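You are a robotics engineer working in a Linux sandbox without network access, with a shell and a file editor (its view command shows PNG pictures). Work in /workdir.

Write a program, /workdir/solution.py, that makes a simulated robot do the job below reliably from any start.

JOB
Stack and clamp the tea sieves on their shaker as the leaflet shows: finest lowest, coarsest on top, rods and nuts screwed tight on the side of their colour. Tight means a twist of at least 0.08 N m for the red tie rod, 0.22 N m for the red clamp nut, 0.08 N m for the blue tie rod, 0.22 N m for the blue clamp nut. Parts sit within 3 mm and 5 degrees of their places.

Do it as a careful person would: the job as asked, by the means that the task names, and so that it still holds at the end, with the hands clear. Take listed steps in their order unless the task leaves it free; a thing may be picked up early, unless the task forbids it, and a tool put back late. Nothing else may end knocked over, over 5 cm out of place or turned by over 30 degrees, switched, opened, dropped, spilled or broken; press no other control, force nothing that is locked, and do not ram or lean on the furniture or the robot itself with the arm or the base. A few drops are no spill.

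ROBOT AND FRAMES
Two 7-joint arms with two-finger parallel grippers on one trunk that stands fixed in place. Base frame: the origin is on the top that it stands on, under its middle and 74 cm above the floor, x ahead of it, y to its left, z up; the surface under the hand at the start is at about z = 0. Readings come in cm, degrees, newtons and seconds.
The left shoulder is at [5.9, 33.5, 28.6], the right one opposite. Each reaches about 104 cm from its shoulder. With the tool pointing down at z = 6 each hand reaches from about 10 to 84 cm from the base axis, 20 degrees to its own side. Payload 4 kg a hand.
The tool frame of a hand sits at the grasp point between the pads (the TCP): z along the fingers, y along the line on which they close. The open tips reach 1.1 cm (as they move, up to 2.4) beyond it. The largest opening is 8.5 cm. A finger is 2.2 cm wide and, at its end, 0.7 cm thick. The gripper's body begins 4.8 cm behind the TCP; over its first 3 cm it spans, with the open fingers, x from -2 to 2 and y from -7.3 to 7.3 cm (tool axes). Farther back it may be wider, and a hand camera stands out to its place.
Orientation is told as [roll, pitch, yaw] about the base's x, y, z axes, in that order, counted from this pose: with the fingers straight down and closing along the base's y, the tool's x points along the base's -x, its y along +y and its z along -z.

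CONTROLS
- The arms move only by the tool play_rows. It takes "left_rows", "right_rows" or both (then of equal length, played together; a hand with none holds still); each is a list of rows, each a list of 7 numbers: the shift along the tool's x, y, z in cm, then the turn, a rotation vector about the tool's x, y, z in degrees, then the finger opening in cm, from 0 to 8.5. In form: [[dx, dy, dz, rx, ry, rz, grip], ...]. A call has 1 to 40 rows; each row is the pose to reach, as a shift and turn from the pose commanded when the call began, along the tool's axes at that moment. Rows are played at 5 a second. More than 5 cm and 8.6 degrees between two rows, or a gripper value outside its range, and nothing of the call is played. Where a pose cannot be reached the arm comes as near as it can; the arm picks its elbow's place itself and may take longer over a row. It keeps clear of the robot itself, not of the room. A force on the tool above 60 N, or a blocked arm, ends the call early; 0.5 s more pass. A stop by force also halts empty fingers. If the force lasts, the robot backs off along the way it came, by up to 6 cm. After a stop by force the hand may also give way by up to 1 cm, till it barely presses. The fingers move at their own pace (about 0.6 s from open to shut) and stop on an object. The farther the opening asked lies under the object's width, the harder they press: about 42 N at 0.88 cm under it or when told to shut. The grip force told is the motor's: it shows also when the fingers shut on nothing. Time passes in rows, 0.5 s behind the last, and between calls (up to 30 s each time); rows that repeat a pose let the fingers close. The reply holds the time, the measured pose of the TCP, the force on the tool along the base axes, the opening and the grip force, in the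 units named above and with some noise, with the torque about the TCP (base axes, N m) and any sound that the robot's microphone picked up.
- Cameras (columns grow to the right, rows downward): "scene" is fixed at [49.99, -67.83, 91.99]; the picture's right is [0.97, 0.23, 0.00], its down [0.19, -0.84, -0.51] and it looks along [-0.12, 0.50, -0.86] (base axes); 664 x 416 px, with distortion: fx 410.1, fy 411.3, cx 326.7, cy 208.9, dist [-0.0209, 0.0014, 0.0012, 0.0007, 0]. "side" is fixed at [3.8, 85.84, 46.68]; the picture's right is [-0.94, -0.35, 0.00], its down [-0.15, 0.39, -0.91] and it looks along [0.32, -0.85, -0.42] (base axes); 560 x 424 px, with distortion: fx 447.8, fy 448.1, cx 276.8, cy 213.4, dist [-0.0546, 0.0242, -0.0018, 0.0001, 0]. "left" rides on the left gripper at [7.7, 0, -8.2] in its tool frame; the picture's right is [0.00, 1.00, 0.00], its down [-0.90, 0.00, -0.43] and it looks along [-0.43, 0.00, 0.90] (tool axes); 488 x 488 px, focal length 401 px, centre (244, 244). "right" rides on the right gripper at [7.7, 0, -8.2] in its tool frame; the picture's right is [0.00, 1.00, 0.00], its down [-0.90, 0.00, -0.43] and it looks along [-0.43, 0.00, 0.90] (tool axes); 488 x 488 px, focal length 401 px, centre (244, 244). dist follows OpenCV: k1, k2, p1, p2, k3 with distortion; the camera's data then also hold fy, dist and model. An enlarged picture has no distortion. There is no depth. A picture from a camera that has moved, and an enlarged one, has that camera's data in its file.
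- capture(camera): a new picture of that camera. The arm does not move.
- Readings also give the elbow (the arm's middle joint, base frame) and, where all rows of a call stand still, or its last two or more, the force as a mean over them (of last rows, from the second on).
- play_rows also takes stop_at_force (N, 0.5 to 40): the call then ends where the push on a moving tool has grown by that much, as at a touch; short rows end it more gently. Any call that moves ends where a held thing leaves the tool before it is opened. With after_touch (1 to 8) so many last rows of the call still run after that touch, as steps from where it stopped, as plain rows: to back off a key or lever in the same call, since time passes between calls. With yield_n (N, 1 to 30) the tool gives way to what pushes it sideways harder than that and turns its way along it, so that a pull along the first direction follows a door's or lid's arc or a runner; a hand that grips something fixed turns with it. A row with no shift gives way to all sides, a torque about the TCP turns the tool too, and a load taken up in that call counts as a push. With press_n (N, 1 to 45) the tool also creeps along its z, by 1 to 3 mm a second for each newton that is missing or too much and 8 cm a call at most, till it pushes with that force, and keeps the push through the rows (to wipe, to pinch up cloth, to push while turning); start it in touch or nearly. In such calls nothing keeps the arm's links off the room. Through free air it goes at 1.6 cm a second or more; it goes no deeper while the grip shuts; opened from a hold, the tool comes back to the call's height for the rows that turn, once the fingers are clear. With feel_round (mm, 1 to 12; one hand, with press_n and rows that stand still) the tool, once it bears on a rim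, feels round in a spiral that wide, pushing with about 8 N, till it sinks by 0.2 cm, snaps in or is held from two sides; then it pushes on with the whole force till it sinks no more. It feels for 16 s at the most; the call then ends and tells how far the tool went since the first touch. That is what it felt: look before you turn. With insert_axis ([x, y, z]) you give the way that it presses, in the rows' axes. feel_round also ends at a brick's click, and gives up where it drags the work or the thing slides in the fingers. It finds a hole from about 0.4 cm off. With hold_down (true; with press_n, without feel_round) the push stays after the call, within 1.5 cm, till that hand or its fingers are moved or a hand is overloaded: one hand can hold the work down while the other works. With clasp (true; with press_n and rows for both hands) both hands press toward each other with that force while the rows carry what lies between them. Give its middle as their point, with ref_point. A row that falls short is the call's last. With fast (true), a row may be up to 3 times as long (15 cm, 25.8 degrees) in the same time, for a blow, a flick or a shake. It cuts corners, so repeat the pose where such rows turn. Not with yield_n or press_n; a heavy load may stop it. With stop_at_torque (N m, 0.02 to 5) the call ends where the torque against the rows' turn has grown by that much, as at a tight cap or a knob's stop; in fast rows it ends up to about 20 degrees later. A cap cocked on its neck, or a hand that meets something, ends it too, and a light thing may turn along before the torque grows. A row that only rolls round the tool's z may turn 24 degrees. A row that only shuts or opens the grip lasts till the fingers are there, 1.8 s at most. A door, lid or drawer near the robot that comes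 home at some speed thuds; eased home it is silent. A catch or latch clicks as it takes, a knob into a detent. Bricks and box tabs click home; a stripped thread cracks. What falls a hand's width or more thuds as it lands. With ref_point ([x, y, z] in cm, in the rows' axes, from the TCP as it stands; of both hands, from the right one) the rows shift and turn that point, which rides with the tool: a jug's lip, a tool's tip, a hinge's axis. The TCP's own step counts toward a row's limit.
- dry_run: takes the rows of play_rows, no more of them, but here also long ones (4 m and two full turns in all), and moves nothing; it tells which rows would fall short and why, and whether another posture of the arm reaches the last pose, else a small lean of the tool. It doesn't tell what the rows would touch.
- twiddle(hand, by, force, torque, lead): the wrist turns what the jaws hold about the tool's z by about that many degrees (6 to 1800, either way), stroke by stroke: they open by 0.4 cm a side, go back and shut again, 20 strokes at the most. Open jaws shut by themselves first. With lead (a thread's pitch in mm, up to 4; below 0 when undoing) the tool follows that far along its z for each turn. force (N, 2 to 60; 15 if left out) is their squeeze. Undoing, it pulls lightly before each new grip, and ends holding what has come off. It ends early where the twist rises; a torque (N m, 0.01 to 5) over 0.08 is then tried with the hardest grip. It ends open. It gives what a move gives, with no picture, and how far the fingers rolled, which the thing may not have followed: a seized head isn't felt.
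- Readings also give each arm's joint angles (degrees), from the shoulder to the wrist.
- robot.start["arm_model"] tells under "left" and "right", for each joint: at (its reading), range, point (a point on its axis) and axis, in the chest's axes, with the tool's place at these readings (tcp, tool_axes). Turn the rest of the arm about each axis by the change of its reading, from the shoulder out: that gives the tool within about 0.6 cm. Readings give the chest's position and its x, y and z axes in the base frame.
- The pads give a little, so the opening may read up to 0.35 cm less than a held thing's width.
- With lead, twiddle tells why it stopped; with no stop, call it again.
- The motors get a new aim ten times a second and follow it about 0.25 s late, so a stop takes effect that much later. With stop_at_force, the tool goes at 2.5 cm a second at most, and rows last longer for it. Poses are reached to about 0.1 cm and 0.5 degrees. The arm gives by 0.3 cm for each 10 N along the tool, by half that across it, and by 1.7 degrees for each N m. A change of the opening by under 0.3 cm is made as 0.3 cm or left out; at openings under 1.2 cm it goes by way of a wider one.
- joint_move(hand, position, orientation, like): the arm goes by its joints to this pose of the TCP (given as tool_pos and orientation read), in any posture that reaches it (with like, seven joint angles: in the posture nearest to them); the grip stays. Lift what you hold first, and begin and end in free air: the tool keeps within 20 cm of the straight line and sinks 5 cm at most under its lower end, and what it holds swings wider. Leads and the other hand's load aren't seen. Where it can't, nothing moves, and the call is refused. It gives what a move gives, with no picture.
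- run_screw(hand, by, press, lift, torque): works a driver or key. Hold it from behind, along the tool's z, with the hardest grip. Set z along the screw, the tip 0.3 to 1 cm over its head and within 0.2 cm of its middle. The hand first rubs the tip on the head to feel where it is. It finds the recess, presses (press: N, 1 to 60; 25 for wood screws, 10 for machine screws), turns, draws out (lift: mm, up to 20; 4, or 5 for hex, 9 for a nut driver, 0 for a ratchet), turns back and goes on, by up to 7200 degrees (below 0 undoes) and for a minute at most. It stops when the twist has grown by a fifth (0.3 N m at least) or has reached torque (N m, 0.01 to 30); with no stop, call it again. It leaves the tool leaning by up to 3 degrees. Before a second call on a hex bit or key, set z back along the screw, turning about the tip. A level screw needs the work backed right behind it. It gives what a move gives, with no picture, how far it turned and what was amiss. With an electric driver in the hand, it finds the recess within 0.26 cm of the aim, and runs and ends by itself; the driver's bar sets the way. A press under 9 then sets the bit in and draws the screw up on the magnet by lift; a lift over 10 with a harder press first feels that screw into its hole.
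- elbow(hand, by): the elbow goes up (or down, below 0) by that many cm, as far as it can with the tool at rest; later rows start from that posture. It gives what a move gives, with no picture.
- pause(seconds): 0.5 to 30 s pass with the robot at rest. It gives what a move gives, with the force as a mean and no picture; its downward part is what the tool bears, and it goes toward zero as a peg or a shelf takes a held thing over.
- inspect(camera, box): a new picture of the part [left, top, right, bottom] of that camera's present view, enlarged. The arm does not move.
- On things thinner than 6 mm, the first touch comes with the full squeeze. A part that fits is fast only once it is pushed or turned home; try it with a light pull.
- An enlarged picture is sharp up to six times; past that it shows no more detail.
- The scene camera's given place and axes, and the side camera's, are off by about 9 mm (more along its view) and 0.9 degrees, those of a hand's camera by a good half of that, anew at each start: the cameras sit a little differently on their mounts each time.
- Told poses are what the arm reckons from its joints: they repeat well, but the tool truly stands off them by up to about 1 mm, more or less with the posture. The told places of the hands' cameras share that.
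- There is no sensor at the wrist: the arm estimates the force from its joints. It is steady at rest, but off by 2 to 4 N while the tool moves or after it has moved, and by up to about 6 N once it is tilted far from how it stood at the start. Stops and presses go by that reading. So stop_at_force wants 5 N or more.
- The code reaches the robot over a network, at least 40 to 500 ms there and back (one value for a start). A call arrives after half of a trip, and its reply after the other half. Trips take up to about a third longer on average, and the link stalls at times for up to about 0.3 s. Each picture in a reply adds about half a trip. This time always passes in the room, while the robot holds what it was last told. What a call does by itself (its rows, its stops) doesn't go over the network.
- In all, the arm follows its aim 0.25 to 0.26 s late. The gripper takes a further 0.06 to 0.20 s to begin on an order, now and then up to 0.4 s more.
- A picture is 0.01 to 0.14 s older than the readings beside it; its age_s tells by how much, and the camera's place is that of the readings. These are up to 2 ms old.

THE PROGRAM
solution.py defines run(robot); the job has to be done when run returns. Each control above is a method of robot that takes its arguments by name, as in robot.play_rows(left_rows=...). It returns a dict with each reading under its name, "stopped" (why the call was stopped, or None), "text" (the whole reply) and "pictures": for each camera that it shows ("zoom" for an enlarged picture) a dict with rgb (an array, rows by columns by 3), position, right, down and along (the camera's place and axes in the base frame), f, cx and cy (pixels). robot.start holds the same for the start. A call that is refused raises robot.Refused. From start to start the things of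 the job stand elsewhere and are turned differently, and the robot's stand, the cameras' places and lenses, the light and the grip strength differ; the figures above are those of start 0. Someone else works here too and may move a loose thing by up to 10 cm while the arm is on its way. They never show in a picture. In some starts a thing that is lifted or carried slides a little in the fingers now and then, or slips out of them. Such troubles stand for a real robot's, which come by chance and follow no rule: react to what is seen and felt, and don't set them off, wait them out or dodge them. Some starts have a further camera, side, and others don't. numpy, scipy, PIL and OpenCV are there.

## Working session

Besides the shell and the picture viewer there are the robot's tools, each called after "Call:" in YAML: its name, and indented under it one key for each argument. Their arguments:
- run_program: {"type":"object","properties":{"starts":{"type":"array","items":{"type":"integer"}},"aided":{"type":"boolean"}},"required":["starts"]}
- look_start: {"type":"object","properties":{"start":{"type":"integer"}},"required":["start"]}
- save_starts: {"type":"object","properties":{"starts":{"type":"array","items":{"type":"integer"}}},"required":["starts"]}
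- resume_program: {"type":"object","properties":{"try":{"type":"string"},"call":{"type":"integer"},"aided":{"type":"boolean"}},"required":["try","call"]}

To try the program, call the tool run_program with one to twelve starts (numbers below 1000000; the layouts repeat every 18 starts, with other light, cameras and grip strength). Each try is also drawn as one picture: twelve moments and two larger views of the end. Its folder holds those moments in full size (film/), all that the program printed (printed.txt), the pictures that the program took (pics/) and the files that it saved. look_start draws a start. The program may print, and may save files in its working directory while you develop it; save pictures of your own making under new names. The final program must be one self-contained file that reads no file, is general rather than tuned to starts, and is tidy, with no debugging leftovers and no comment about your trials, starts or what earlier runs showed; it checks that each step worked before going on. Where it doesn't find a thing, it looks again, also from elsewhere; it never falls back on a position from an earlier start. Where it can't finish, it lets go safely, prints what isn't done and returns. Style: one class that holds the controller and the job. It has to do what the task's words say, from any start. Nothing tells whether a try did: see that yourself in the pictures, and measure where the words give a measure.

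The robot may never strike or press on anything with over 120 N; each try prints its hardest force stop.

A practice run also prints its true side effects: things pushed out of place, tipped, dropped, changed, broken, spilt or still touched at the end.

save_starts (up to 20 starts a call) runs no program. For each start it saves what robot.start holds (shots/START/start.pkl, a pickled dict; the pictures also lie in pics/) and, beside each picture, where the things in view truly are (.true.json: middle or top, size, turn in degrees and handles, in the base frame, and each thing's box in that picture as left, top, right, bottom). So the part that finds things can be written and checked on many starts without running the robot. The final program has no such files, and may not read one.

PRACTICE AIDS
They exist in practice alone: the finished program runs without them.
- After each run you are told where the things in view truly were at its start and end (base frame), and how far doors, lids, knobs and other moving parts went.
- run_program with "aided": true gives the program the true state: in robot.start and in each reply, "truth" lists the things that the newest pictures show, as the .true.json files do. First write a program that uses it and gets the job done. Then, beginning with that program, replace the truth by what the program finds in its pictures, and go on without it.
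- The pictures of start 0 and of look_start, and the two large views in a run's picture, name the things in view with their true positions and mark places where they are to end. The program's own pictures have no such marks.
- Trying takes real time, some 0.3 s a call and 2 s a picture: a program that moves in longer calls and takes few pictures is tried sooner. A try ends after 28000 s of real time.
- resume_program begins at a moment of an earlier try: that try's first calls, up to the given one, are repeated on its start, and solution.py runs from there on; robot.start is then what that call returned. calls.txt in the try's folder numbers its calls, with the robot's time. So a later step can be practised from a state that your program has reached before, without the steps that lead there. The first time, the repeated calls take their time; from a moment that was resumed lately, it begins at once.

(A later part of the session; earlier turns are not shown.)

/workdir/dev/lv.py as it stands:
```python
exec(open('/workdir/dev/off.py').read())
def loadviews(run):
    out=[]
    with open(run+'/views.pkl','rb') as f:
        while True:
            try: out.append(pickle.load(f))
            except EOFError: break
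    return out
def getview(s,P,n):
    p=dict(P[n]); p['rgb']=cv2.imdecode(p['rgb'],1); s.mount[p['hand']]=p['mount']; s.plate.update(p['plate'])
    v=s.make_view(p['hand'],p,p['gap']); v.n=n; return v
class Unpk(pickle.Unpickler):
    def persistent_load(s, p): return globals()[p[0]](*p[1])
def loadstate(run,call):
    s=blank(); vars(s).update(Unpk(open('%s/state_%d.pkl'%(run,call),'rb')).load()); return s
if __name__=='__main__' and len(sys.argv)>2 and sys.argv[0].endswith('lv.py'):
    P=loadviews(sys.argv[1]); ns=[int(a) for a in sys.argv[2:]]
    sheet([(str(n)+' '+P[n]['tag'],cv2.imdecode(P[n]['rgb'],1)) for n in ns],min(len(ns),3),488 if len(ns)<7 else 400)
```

```bash
cd /workdir; cat dev/ed.py; cat dev/ex.py | head -80; awk '$1>=877 && $1<=1000' runs/024_start13/log.txt | cut -c1-220 | head -60
```

```text
import glob
def rep(a,b,n=1):
    hits=[f for f in sorted(glob.glob('/workdir/src/*.py')) if a in open(f).read()]
    c=sum(open(f).read().count(a) for f in hits)
    assert c==n,(c,a)
    for f in hits:
        t=open(f).read(); open(f,'w').write(t.replace(a,b))
def meth(name,new):
    import re
    for f in sorted(glob.glob('/workdir/src/*.py')):
        t=open(f).read(); m=re.search(r'(    @staticmethod\n)?    def '+name+r'\(.*?(?=\n    (?:def |@static|# ---)|\n\ndef |\Z)',t,re.S)
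        if m:
            open(f,'w').write(t[:m.start()]+new.lstrip('\n')+t[m.end():] if new else t[:m.start()-1]+t[m.end():]); return
    assert 0,name
# offline check of examine on logged views
exec(open('/workdir/dev/lv.py').read())
import re
def truth_of(p,part):
    return [t for t in p['truth'] or [] if t['name'].split()[-1]==('pan' if 'pan' in part.name else part.kind) and (part.kind not in('sieve','nut','rod') or part.colour in t['name'])]
def state_before(run,call):
    return loadstate(run,max(c for c in (int(re.findall(r'state_(\d+)',f)[0]) for f in glob.glob(run+'/state_*')) if c<call))
if sys.argv[0].endswith('ex.py'):
  for run in sorted(glob.glob('runs/'+sys.argv[1])):
    P=loadviews(run); cnt={}
    for n,p in enumerate(P):
        if p['tag']!='examine' or not re.search(sys.argv[2],p['part']): continue
        cnt[p['part']]=cnt.get(p['part'],0)+1
        if cnt[p['part']]>int(sys.argv[3]): continue
        s=state_before(run,p['call']); part=next(q for q in s.parts if q.name==p['part']); v=getview(s,P,n); t=time.time()
        m=p['args'][0]; r=s.fit_roughly(v,part.kind,s.postures(part.kind,m),1+.5*KINDS[part.kind].radius); f=s.measure(v,part.kind,r,s.ground_under(part,r),.3)
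        T=min(truth_of(p,part),key=lambda t:np.linalg.norm(t['centre']-s.middle(part.kind,f)),default=dict(centre=UP,tilt=-1)); e=np.linalg.norm(T['centre']-s.middle(part.kind,f))
        print(run[-2:],n,p['part'][:10],'OK ' if e<1 else 'no ','%.1f sh%.2f paint%.2f tilt %.0f/%d'%(e,f.share,s.paint_share(v,part,f),s.tilt(f.rot),T['tilt']))
   877 TOSS [46.    3.   23.57] 40.15346222878587
   878 * 420 play_rows left [45.91  3.06 23.61] F [-1.2, -1.0, -0.8] gap 8.52 q7 -5.0  {'heard': 'thud'}
   878 ===== buffer of the red rod call 420
   882 TRUTH [([55.0, 9.0, 2.0], 90), ([36.4, -49.0, 1.6], 0)]
   882 stock [107] red_tie_rod:[ 38.6 -53.4   1. ]0.90 buffer_of_the_red_rod:[ 31.4 -40.4   1. ]0.26
   882 strange_spots view#107 buffer of the red rod -> ([ 35.28 -15.2    1.2 ],[42.73 45.3   1.2 ])
   885 measure view#108 buffer <[ 33.43 -16.46  -0.09] lean[70.2  0.3] sh0.79> 0.00 0.30 -> <[ 33.43 -16.46  -0.09] lean[70.2  0.3] sh0.78>
   885 examine left buffer of the red rod [ 35.28 -15.2    1.2 ] .. -> <[ 33.43 -16.46  -0.09] lean[70.2  0.3] sh0.78 m0.00>
   892 stock [109] red_tie_rod:[ 38.6 -53.4   1. ]0.90
   892 strange_spots view#109 buffer of the red rod -> ([ 58.49 -14.2    1.2 ],[ 35.06 -23.86   6.2 ],[ 35.46 -24.48   1.2 ])
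   895 measure view#110 buffer <[ 29.48 -38.67   1.09] lean[41.3  0.3] sh0.59> 0.00 0.30 -> <[ 29.34 -38.46   1.28] lean[41.3  0.3] sh0.62>
   895 examine left buffer of the red rod [ 31.37 -40.55   1.57] .. -> <[ 29.34 -38.46   1.28] lean[41.3  0.3] sh0.62 m0.00>
   898 measure view#111 buffer <[ 36.22 -16.83  20.21] lean[41.3  0.2] sh0.52> 5.00 0.30 -> <[ 36.57 -16.65  20.37] lean[41.3  0.3] sh0.62>
   898 examine left buffer of the red rod [ 34.46 -17.86  21.1 ] .. -> <[ 36.57 -16.65  20.37] lean[41.3  0.3] sh0.62 m0.00>
   901 measure view#112 buffer <[ 58.05 -15.73  -0.01] lean[   1.5 -100.7] sh0.70> 0.00 0.30 -> <[ 58.06 -15.7   -0.05] lean[   1.5 -100.7] sh0.70>
   901 examine left buffer of the red rod [ 58.49 -14.2    1.2 ] .. -> <[ 58.06 -15.7   -0.05] lean[   1.5 -100.7] sh0.70 m0.00>
   904 measure view#113 buffer <[ 36.92 -22.13   5.47] lean[ 38.9 -31.4] sh0.34> 5.00 0.30 -> <[ 36.91 -22.15   5.45] lean[ 38.9 -31.4] sh0.34>
   904 examine left buffer of the red rod [ 35.06 -23.86   6.2 ] .. -> <[ 36.91 -22.15   5.45] lean[ 38.9 -31.4] sh0.34 m0.00>
   907 measure view#114 buffer <[ 34.2  -22.84   0.6 ] lean[49.3 -7.5] sh0.41> 0.00 0.30 -> <[ 34.29 -22.83   0.63] lean[49.2 -7.7] sh0.42>
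   907 examine left buffer of the red rod [ 35.46 -24.48   1.2 ] .. -> <[ 34.29 -22.83   0.63] lean[49.2 -7.7] sh0.42 m0.25>
   918 stock [115] red_tie_rod:[ 38.6 -53.4   1. ]0.90
   918 strange_spots view#115 buffer of the red rod -> ([71.51 25.97  1.2 ],[51.51 45.55  1.2 ])
   920 measure view#116 buffer <[72.53 26.24  0.29] lean[-59.1  -2.7] sh0.71> 0.00 0.30 -> <[72.54 26.25  0.27] lean[-59.1  -2.6] sh0.71>
   920 examine left buffer of the red rod [71.51 25.97  1.2 ] .. -> <[72.54 26.25  0.27] lean[-59.1  -2.6] sh0.71 m0.40>
   927 stock [117] red_tie_rod:[ 38.6 -53.4   1. ]0.90
   927 strange_spots view#117 buffer of the red rod -> ([ 34.16 -22.98   6.2 ])
   935 stock [118] red_tie_rod:[ 38.6 -53.4   1. ]0.90
   935 strange_spots view#118 buffer of the red rod -> ([71.81 17.38  1.2 ],[ 35.36 -22.11   1.2 ],[ 35.67 -22.45   6.2 ],[71.98 27.97  1.2 ])
   938 measure view#119 buffer <[69.39 18.47  1.94] lean[23.8 89.8] sh0.41> 0.00 0.30 -> <[68.8  17.91  1.84] lean[-5.  68.2] sh0.45>
   938 examine left buffer of the red rod [71.81 17.38  1.2 ] .. -> <[68.8  17.91  1.84] lean[-5.  68.2] sh0.45 m0.00>
   941 measure view#120 buffer <[ 33.3  -21.68   0.87] lean[62.9  2.5] sh0.38> 0.00 0.30 -> <[ 33.29 -21.72   0.8 ] lean[62.9  2.6] sh0.40>
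   941 examine left buffer of the red rod [ 35.36 -22.11   1.2 ] .. -> <[ 33.29 -21.72   0.8 ] lean[62.9  2.6] sh0.40 m0.04>
   949 stock [121] red_tie_rod:[ 38.6 -53.4   1. ]0.90
   949 strange_spots view#121 buffer of the red rod -> ([58.52 45.88  1.2 ],[72.58 32.08  1.2 ],[71.37 18.64  1.2 ])
   951 measure view#122 buffer <[60.3  46.11  0.9 ] lean[90.8  0.5] sh0.62> 0.00 0.30 -> <[60.02 46.1   1.09] lean[90.1  0.6] sh0.66>
   951 examine left buffer of the red rod [58.52 45.88  1.2 ] .. -> <[60.02 46.1   1.09] lean[90.1  0.6] sh0.66 m0.47>
   954 measure view#123 buffer <[71.96 33.38  0.18] lean[  5.5 -85.7] sh0.39> 0.00 0.30 -> <[71.05 33.48 -2.24] lean[-12.8  72.8] sh0.55>
   954 examine left buffer of the red rod [72.58 32.08  1.2 ] .. -> <[71.05 33.48 -2.24] lean[-12.8  72.8] sh0.55 m0.00>
   957 measure view#124 buffer <[68.73 18.2   2.71] lean[ 6.1 71.7] sh0.82> 0.00 0.30 -> <[68.73 18.2   2.71] lean[ 6.1 71.6] sh0.82>
   957 examine left buffer of the red rod [71.37 18.64  1.2 ] .. -> <[68.73 18.2   2.71] lean[ 6.1 71.6] sh0.82 m0.00>
   963 stock [125] red_tie_rod:[ 38.6 -53.4   1. ]0.90
   963 strange_spots view#125 buffer of the red rod -> ([53.7  45.77  1.2 ])
   965 measure view#126 buffer <[54.54 43.57  0.88] lean[-81.5  -0.4] sh0.59> 0.00 0.30 -> <[54.54 43.58  0.86] lean[-81.5  -0.4] sh0.59>
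   965 examine left buffer of the red rod [53.7  45.77  1.2 ] .. -> <[54.54 43.58  0.86] lean[-81.5  -0.4] sh0.59 m0.00>
   978 stock [127] red_tie_rod:[ 38.6 -53.4   1. ]0.90 buffer_of_the_red_rod:[ 27.3 -38.8   1. ]0.36
   978 strange_spots view#127 buffer of the red rod -> ([ 29.41 -22.96   1.2 ],[ 39.96 -14.64   1.2 ],[ 29.94 -29.34   6.2 ],[ 29.09 -37.05   3.7 ])
   980 measure view#128 buffer <[ 27.03 -23.56   1.46] lean[ 1.6 81. ] sh0.49> 0.00 0.30 -> <[ 26.99 -23.49   1.09] lean[-0.1 90. ] sh0.40>
   980 examine right buffer of the red rod [ 29.41 -22.96   1.2 ] .. -> <[ 26.99 -23.49   1.09] lean[-0.1 90. ] sh0.40 m0.00>
   983 measure view#129 buffer <[ 39.29 -14.08   1.51] lean[70.8  0.2] sh0.63> 0.00 0.30 -> <[ 39.62 -14.1    1.47] lean[70.8 -0.1] sh0.65>
   983 examine right buffer of the red rod [ 39.96 -14.64   1.2 ] .. -> <[ 39.62 -14.1    1.47] lean[70.8 -0.1] sh0.65 m0.00>
   986 measure view#130 buffer <[ 29.26 -28.53   5.64] lean[ 0.2 73.4] sh0.92> 5.00 0.30 -> <[ 29.27 -28.32   5.62] lean[ 0.2 73.4] sh0.93>
   986 examine right buffer of the red rod [ 29.94 -29.34   6.2 ] .. -> <[ 29.27 -28.32   5.62] lean[ 0.2 73.4] sh0.93 m0.00>
   992 stock [131] red_tie_rod:[ 38.6 -53.4   1. ]0.90 buffer_of_the_red_rod:[ 37.3 -34.6   5. ]0.23
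   992 strange_spots view#131 buffer of the red rod -> ([ 34.73 -13.96   1.2 ],[ 41.78 -24.1    1.2 ],[ 34.61 -24.44   6.2 ],[ 56.41 -26.59   1.2 ])
   995 measure view#132 buffer <[ 35.97 -34.16   6.  ] lean[60.6 -0. ] sh0.76> 4.40 0.30 -> <[ 35.8  -34.13   6.06] lean[60.6 -0.1] sh0.73>
   995 examine right buffer of the red rod [ 37.31 -34.56   5.58] .. -> <[ 35.8  -34.13   6.06] lean[60.6 -0.1] sh0.73 m0.00>
   998 measure view#133 buffer <[ 35.75 -17.13  24.85] lean[ -0.1 -70.2] sh0.85> 5.00 0.30 -> <[ 35.76 -16.98  24.88] lean[ -0.1 -70.2] sh0.86>
   998 examine right buffer of the red rod [ 34.46 -17.99  21.1 ] .. -> <[ 35.76 -16.98  24.88] lean[ -0.1 -70.2] sh0.86 m0.00>
  1000 measure view#134 buffer <[ 35.66 -16.08   0.93] lean[-99.1   0.5] sh0.64> 0.00 0.30 -> <[ 35.66 -16.09   0.9 ] lean[-99.1   0.5] sh0.62>
  1000 examine right buffer of the red rod [ 34.73 -13.96   1.2 ] .. -> <[ 35.66 -16.09   0.9 ] lean[-99.1   0.5] sh0.62 m0.00>
```

```bash
cd /workdir; python3 dev/lv.py runs/024_start13 107 109 115 118; cat dev/lv.py | head -40
```

```text
exec(open('/workdir/dev/off.py').read())
def loadviews(run):
    out=[]
    with open(run+'/views.pkl','rb') as f:
        while True:
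            try: out.append(pickle.load(f))
            except EOFError: break
    return out
def getview(s,P,n):
    p=dict(P[n]); p['rgb']=cv2.imdecode(p['rgb'],1); s.mount[p['hand']]=p['mount']; s.plate.update(p['plate'])
    v=s.make_view(p['hand'],p,p['gap']); v.n=n; return v
class Unpk(pickle.Unpickler):
    def persistent_load(s, p): return globals()[p[0]](*p[1])
def loadstate(run,call):
    s=blank(); vars(s).update(Unpk(open('%s/state_%d.pkl'%(run,call),'rb')).load()); return s
if __name__=='__main__' and len(sys.argv)>2 and sys.argv[0].endswith('lv.py'):
    P=loadviews(sys.argv[1]); ns=[int(a) for a in sys.argv[2:]]
    sheet([(str(n)+' '+P[n]['tag'],cv2.imdecode(P[n]['rgb'],1)) for n in ns],min(len(ns),3),488 if len(ns)<7 else 400)
```

View /workdir/dev/m.png

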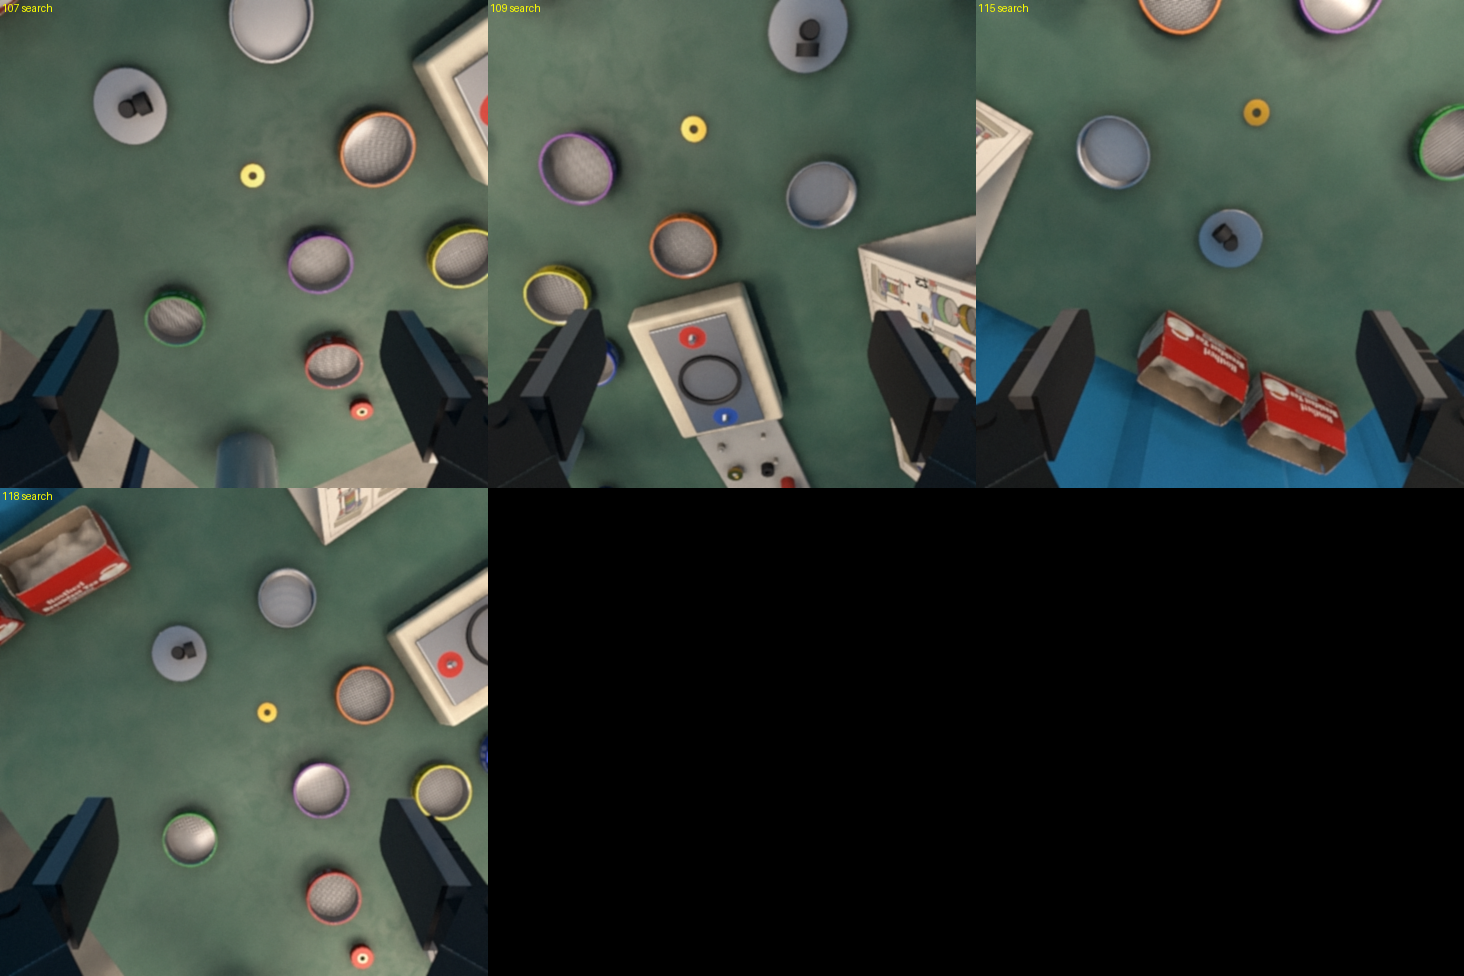

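```bash
cd /workdir; awk '$1>=1060 && $1<=1175' runs/024_start17/log.txt | grep -v ' measure view' | cut -c1-200 | head -50
```

```text
  1064 stock [114] red_tie_rod:[ 43.4 -51.1   1. ]0.90
  1064 strange_spots view#114 buffer of the red rod -> ([69.78 24.05  1.2 ],[ 37.97 -13.5    6.2 ],[ 49.75 -18.6    1.2 ],[ 49.71 -19.26   1.2 ])
  1067 examine left buffer of the red rod [68.13 26.69  0.6 ] .. -> <[68.13 26.69  0.02] lean[ 0. -0.] sh0.91 m0.91>
  1069 examine left buffer of the red rod [69.78 24.05  1.2 ] .. -> <[69.45 21.72  2.83] lean[  -6.3 -106.9] sh0.68 m0.00>
  1072 examine left buffer of the red rod [ 37.97 -13.5    6.2 ] .. -> <[ 37.5  -11.     5.88] lean[ 34.2 -28.1] sh0.45 m0.26>
  1076 examine left buffer of the red rod [ 49.75 -18.6    1.2 ] .. -> <[ 50.61 -19.03   0.57] lean[28.8 63. ] sh0.66 m0.00>
  1078 examine left buffer of the red rod [ 35.47 -15.55   1.2 ] .. -> <[ 37.65 -15.76   1.21] lean[ 22.6 -45. ] sh0.44 m0.25>
  1082 examine left buffer of the red rod [ 33.5  -17.37   6.2 ] .. -> <[ 35.04 -18.61   4.8 ] lean[42.7  4.5] sh0.43 m0.23>
  1082 note buffer of the red rod <[68.13 26.69  0.02] lean[ 0. -0.] sh0.91 m0.91> -> None
  1082 search buffer of the red rod -> None
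  1082 plan_grasp buffer of the red rod -> <hand=left heading=198.00 pitch=-19 rot=h-162 t19.0 cost=5.93 gap=0.35>
  1094 plan_grasp buffer of the red rod -> <hand=left heading=198.00 pitch=-19 rot=h-162 t19.0 cost=5.93 gap=0.35>
  1110 grasp buffer of the red rod <hand=left heading=198.00 pitch=-19 rot=h-162 t19.0 cost=5.93 gap=0.35> -> True
  1111 held view#123 True [ 0.22 -0.    2.91] [-18.4   0.2] sh0.83 gap 2.08 bias [0.04 0.01 0.02]
  1111 INHAND []
  1120 TOSS [22.   -9.   19.42] 28.557239888082872
  1122 * 514 play_rows left [21.96 -8.91 19.19] F [-0.8, -0.1, -4.2] gap 8.48 q7 -17.4  {'heard': 'thud'}
  1122 ===== buffer of the red rod call 514
  1126 stock [124] red_tie_rod:[ 43.4 -51.1   1. ]0.90 buffer_of_the_red_rod:[42.3 -5.9  0. ]0.38
  1126 strange_spots view#124 buffer of the red rod -> ([ 34.54 -13.95   6.2 ])
  1129 examine left buffer of the red rod [42.29 -5.87  0.6 ] .. -> <[42.64 -4.22 -1.52] lean[-73.2   0.3] sh0.69 m0.00>
  1131 examine left buffer of the red rod [ 34.54 -13.95   6.2 ] .. -> <[ 35.89 -13.37   7.42] lean[-47.5  53.2] sh0.46 m0.26>
  1138 stock [127] red_tie_rod:[ 43.4 -51.1   1. ]0.90
  1138 strange_spots view#127 buffer of the red rod -> ([30.31 -4.9   1.2 ],[ 22.29 -49.28   1.2 ])
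  1140 examine left buffer of the red rod [30.31 -4.9   1.2 ] .. -> <[30.93 -4.57  5.49] lean[89.9 -0.2] sh0.80 m0.00>
  1151 stock [129] red_tie_rod:[ 43.4 -51.1   1. ]0.90
  1151 strange_spots view#129 buffer of the red rod -> ([ 45.85 -19.48   3.7 ],[ 49.67 -19.39   1.2 ],[ 41.15 -35.     1.2 ])
  1154 examine left buffer of the red rod [42.29 -5.87  0.6 ] .. -> <[38.17 -4.64  4.56] lean[94.1 -0.6] sh0.89 m0.00>
  1157 examine left buffer of the red rod [34.52 -8.04 21.1 ] .. -> <[34.83 -9.21 21.52] lean[ 2.5 43.7] sh0.77 m0.00>
  1159 examine left buffer of the red rod [ 45.85 -19.48   3.7 ] .. -> <[ 46.09 -20.63   4.39] lean[19.5 42.9] sh0.66 m0.00>
  1162 examine left buffer of the red rod [ 49.67 -19.39   1.2 ] .. -> <[ 47.4  -19.14   3.77] lean[19.5 43. ] sh0.73 m0.00>
  1169 stock [134] red_tie_rod:[ 43.4 -51.1   1. ]0.90
  1169 strange_spots view#134 buffer of the red rod -> ([ 4.67 -4.75  1.2 ],[33.98 -4.47  1.2 ],[ 34.15 -14.96   6.2 ],[ 47.3  -19.92   1.2 ])
  1172 examine left buffer of the red rod [42.29 -5.87  0.6 ] .. -> <[39.08 -4.61  1.09] lean[90.  -0.3] sh0.67 m0.00>
  1175 examine left buffer of the red rod [ 4.67 -4.75  1.2 ] .. -> <[ 2.51 -2.24  3.88] lean[92.8 -0. ] sh0.72 m0.41>
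```

```bash
cd /workdir; awk '$1>=1760 && $1<=1990' runs/024_start9/log.txt | cut -c1-200 | head -70
```

```text
  1761 * 845 play_rows right [ 46.02 -53.02  20.8 ] F [0.0, -2.5, -0.5] gap 8.52 q7 28.9  {'heard': 'thud'}
  1761 ===== clamp bar call 845
  1765 TRUTH [([53.0, -51.2, 0.6], 180)]
  1765 stock [228] red_tie_rod:[ 28.  -47.4   1. ]0.87 clamp_bar:[ 53.  -51.2  -0.1]0.83
  1765 strange_spots view#228 clamp bar -> ([ 51.94 -50.7    1.2 ],[ 60.98 -34.37   1.2 ])
  1768 measure view#229 bar <[ 52.99 -51.09  -0.56] lean[4.6 0.2] sh0.95> 0.00 0.30 -> <[ 52.99 -51.09  -0.56] lean[4.6 0.2] sh0.95>
  1768 examine right clamp bar [ 52.99 -51.22   0.53] .. -> <[ 52.99 -51.09  -0.56] lean[4.6 0.2] sh0.95 m1.05>
  1768 note clamp bar <[ 52.99 -51.09  -0.56] lean[4.6 0.2] sh0.95 m1.05> -> None
  1768 search clamp bar -> None
  1768 plan_grasp clamp bar -> <hand=right heading=329.39 pitch=0 rot=h-31 t4.6 cost=1.24 gap=0.47>
  1773 measure view#230 bar <[ 52.99 -51.09  -0.56] lean[4.6 0.2]> 0.00 0.80 -> <[ 53.   -51.21  -0.03] lean[-0.  0.] sh1.00>
  1773 plan_grasp clamp bar -> <hand=right heading=329.17 pitch=0 rot=h-31 t0.0 cost=1.01 gap=0.46>
  1780 measure view#231 bar <[ 53.   -51.21  -0.03] lean[-0.  0.]> 0.00 0.50 -> <[ 53.03 -51.2   -0.04] lean[0. 0.] sh0.96>
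  1788 grasp clamp bar <hand=right heading=329.17 pitch=0 rot=h-31 t0.0 cost=1.01 gap=0.46> -> True
  1789 held view#232 True [0.02 0.03 2.54] [0.2 0.1] sh0.85 gap 3.6 bias [ 0.06  0.05 -0.11]
  1789 INHAND [('clamp bar', 180)]
  1790 held view#233 True [0.02 0.03 2.54] [ 0.2 -0.1] sh0.83 gap 3.6 bias [ 0.06  0.04 -0.11]
  1790 plan_set_down -> (<[ 44. -53.   0.] lean[0. 0.]>,-27.76,0)
  1793 held view#234 True [0.01 0.03 2.54] [ 0.4 -0.2] sh0.75 gap 3.6 bias [ 0.06  0.02 -0.11]
  1797 * 871 play_rows right [ 44.02 -52.91   2.5 ] F [-1.1, -1.7, -0.4] gap 3.6 q7 19.2 stopped in row 10 (right hand): ASKED; the co 
  1800 note clamp bar <[ 44.02 -52.95  -0.  ] lean[0. 0.]> -> None
  1800 set_aside -> None
  1800 ===== red tie rod call 873
  1800 plan_grasp red tie rod -> <hand=right heading=297.00 pitch=0 rot=h-63 t0.2 cost=0.38 gap=2.24>
  1806 stock [235] red_tie_rod:[ 28.  -47.4   1. ]0.87 washer_of_the_blue_rod:None
  1808 measure view#236 rod <[ 27.96 -47.4    0.97] lean[-0.2  0. ]> 1.00 0.80 -> <[ 27.98 -47.47   0.98] lean[0.1 0.1] sh0.90>
  1808 plan_grasp red tie rod -> <hand=right heading=297.00 pitch=0 rot=h-63 t0.1 cost=0.36 gap=2.09>
  1814 measure view#237 rod <[ 27.98 -47.47   0.98] lean[0.1 0.1]> 1.00 0.50 -> <[ 28.01 -47.47   0.98] lean[0.1 0. ] sh0.90>
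  1824 grasp red tie rod <hand=right heading=297.00 pitch=0 rot=h-63 t0.1 cost=0.36 gap=2.09> -> True
  1825 held view#238 True [-0.05 -0.11 14.42] [-0.3  0.7] sh0.88 gap 1.6 bias [ 0.06  0.03 -0.13]
  1825 INHAND []
  1830 TOSS [ 42.   -41.    37.11] 18.52887447382229
  1832 * 892 play_rows right [ 42.04 -41.05  37.16] F [-1.0, -2.8, -1.2] gap 8.48 q7 -3.3  {'heard': 'thud'}
  1832 ===== red tie rod call 892
  1834 stock [239] red_tie_rod:None washer_of_the_blue_rod:[ 23.4 -34.2   1.8]0.83
  1834 strange_spots view#239 red tie rod -> ([ 40.53 -41.17   1.2 ],[ 30.15 -39.96   2.2 ])
  1838 measure view#240 rod <[ 41.95 -41.32   0.03] lean[-10.  -83.7] sh0.69> 0.00 0.30 -> <[ 41.95 -41.32   0.03] lean[-10.  -83.7] sh0.69>
  1838 examine right red tie rod [ 40.53 -41.17   1.2 ] .. -> <[ 41.95 -41.32   0.03] lean[-10.  -83.7] sh0.69 m0.92>
  1847 measure view#241 rod <[ 41.95 -41.33   0.02] lean[ -9.9 -83.4] sh0.73> 0.00 0.30 -> <[ 41.95 -41.33   0.03] lean[-10.  -83.5] sh0.73>
  1847 examine right red tie rod [ 30.15 -39.96   2.2 ] .. -> <[ 41.95 -41.33   0.03] lean[-10.  -83.5] sh0.73 m0.97>
  1847 note red tie rod <[ 41.95 -41.33   0.03] lean[-10.  -83.5] sh0.73 m0.97> -> None
  1847 search red tie rod -> None
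  1847 plan_grasp red tie rod -> <hand=right heading=353.20 pitch=-90 rot=h-7 t6.0 cost=29.60 gap=-0.64>
  1859 measure view#242 rod <[ 41.95 -41.33   0.03] lean[-10.  -83.5]> 0.00 0.80 -> <[ 42.17 -41.51   1.18] lean[-10.9 -89.3] sh0.60>
  1859 plan_grasp red tie rod -> <hand=right heading=353.02 pitch=-95 rot=h-7 t5.0 cost=29.81 gap=-0.64>
  1864 measure view#243 rod <[ 42.17 -41.51   1.18] lean[-10.9 -89.3]> 0.00 0.50 -> <[ 42.12 -41.53   1.18] lean[-11.  -89.3] sh0.58>
  1870 * 908 play_rows right [ 29.31 -39.94   3.23] F [-1.2, -0.1, 2.7] gap 4.05 q7 32.4 stopped in row 22 (right hand): ASKED; the co 
  1872 * 909 play_rows right [ 29.31 -39.96   3.22] F [-1.2, -0.5, 1.3] gap 4.05 q7 32.0 stopped in row 3 (right hand): ASKED; the com 
  1874 grasp red tie rod <hand=right heading=353.02 pitch=-95 rot=h-7 t5.0 cost=29.81 gap=-0.64> -> False
  1874 plan_grasp red tie rod -> <hand=right heading=352.96 pitch=-95 rot=h-7 t5.0 cost=32.61 gap=-0.64>
  1877 measure view#244 rod <[ 42.12 -41.53   1.18] lean[-11.  -89.3]> 0.00 0.80 -> <[ 42.26 -41.49   0.97] lean[-10.7 -85.6] sh0.76>
  1877 plan_grasp red tie rod -> <hand=right heading=352.91 pitch=-90 rot=h-7 t3.7 cost=27.32 gap=-0.18>
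  1882 measure view#245 rod <[ 42.26 -41.49   0.97] lean[-10.7 -85.6]> 0.00 0.50 -> <[ 42.23 -41.52   0.92] lean[-10.7 -85.4] sh0.73>
  1894 grasp red tie rod <hand=right heading=352.91 pitch=-90 rot=h-7 t3.7 cost=27.32 gap=-0.18> -> False
  1894 plan_grasp red tie rod -> <hand=right heading=352.87 pitch=-90 rot=h-7 t3.9 cost=30.10 gap=-0.18>
  1897 measure view#246 rod <[ 42.23 -41.52   0.92] lean[-10.7 -85.4]> 0.00 0.80 -> <[ 42.37 -41.3    1.05] lean[-11.2 -85.7] sh0.77>
  1897 plan_grasp red tie rod -> <hand=right heading=352.54 pitch=-90 rot=h-7 t3.5 cost=32.93 gap=-0.27>
  1897 plan_grasp washer of the blue rod -> <hand=left heading=288.00 pitch=10 rot=h-72 t10.0 cost=3.79 gap=0.51>
  1915 stock [247] red_tie_rod:[ 42.4 -41.3   1.1]1.00
  1917 measure view#248 washer <[ 23.58 -33.42   1.81] lean[0.1 0. ]> 1.80 0.80 -> <[ 23.59 -33.43   1.81] lean[0. 0.] sh0.80>
  1917 plan_grasp washer of the blue rod -> <hand=left heading=279.00 pitch=10 rot=h-81 t10.0 cost=3.79 gap=0.53>
  1925 measure view#249 washer <[ 23.59 -33.43   1.81] lean[0. 0.]> 1.80 0.50 -> <[ 23.58 -33.43   1.8 ] lean[ 0. -0.] sh0.91>
  1933 grasp washer of the blue rod <hand=left heading=279.00 pitch=10 rot=h-81 t10.0 cost=3.79 gap=0.53> -> True
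  1934 held view#250 True [-0.08  0.03  2.17] [9.5 0. ] sh0.95 gap 2.6 bias [ 0.01 -0.   -0.03]
  1934 plan_set_down -> (<[ 20. -23.   0.] lean[0. 0.]>,-75.97,0)
  1938 held view#251 True [-0.08  0.03  2.17] [ 9.6 -0.2] sh0.95 gap 2.6 bias [-0.03 -0.01  0.03]
  1942 * 948 play_rows left [ 19.97 -22.73   2.62] F [1.7, 2.0, -0.3] gap 2.6 q7 -12.2 stopped in row 10 (left hand): ASKED; the com 
  1945 note washer of the blue rod <[ 20.02 -23.03   0.  ] lean[0. 0.]> -> None
  1945 set_aside -> None
  1945 plan_grasp red tie rod -> <hand=right heading=352.54 pitch=-90 rot=h-7 t3.5 cost=32.93 gap=-0.27>
```

```bash
cd /workdir; python3 dev/lv.py runs/024_start17 124 127 129 134; cp dev/m.png dev/m1.png;  python3 dev/lv.py runs/024_start9 239 242 243 245; awk '$1>=1175' runs/024_start17/log.txt | grep -E 'TRUTH|FAILED' | head -5
```

```text
  1594 FAILED time
```

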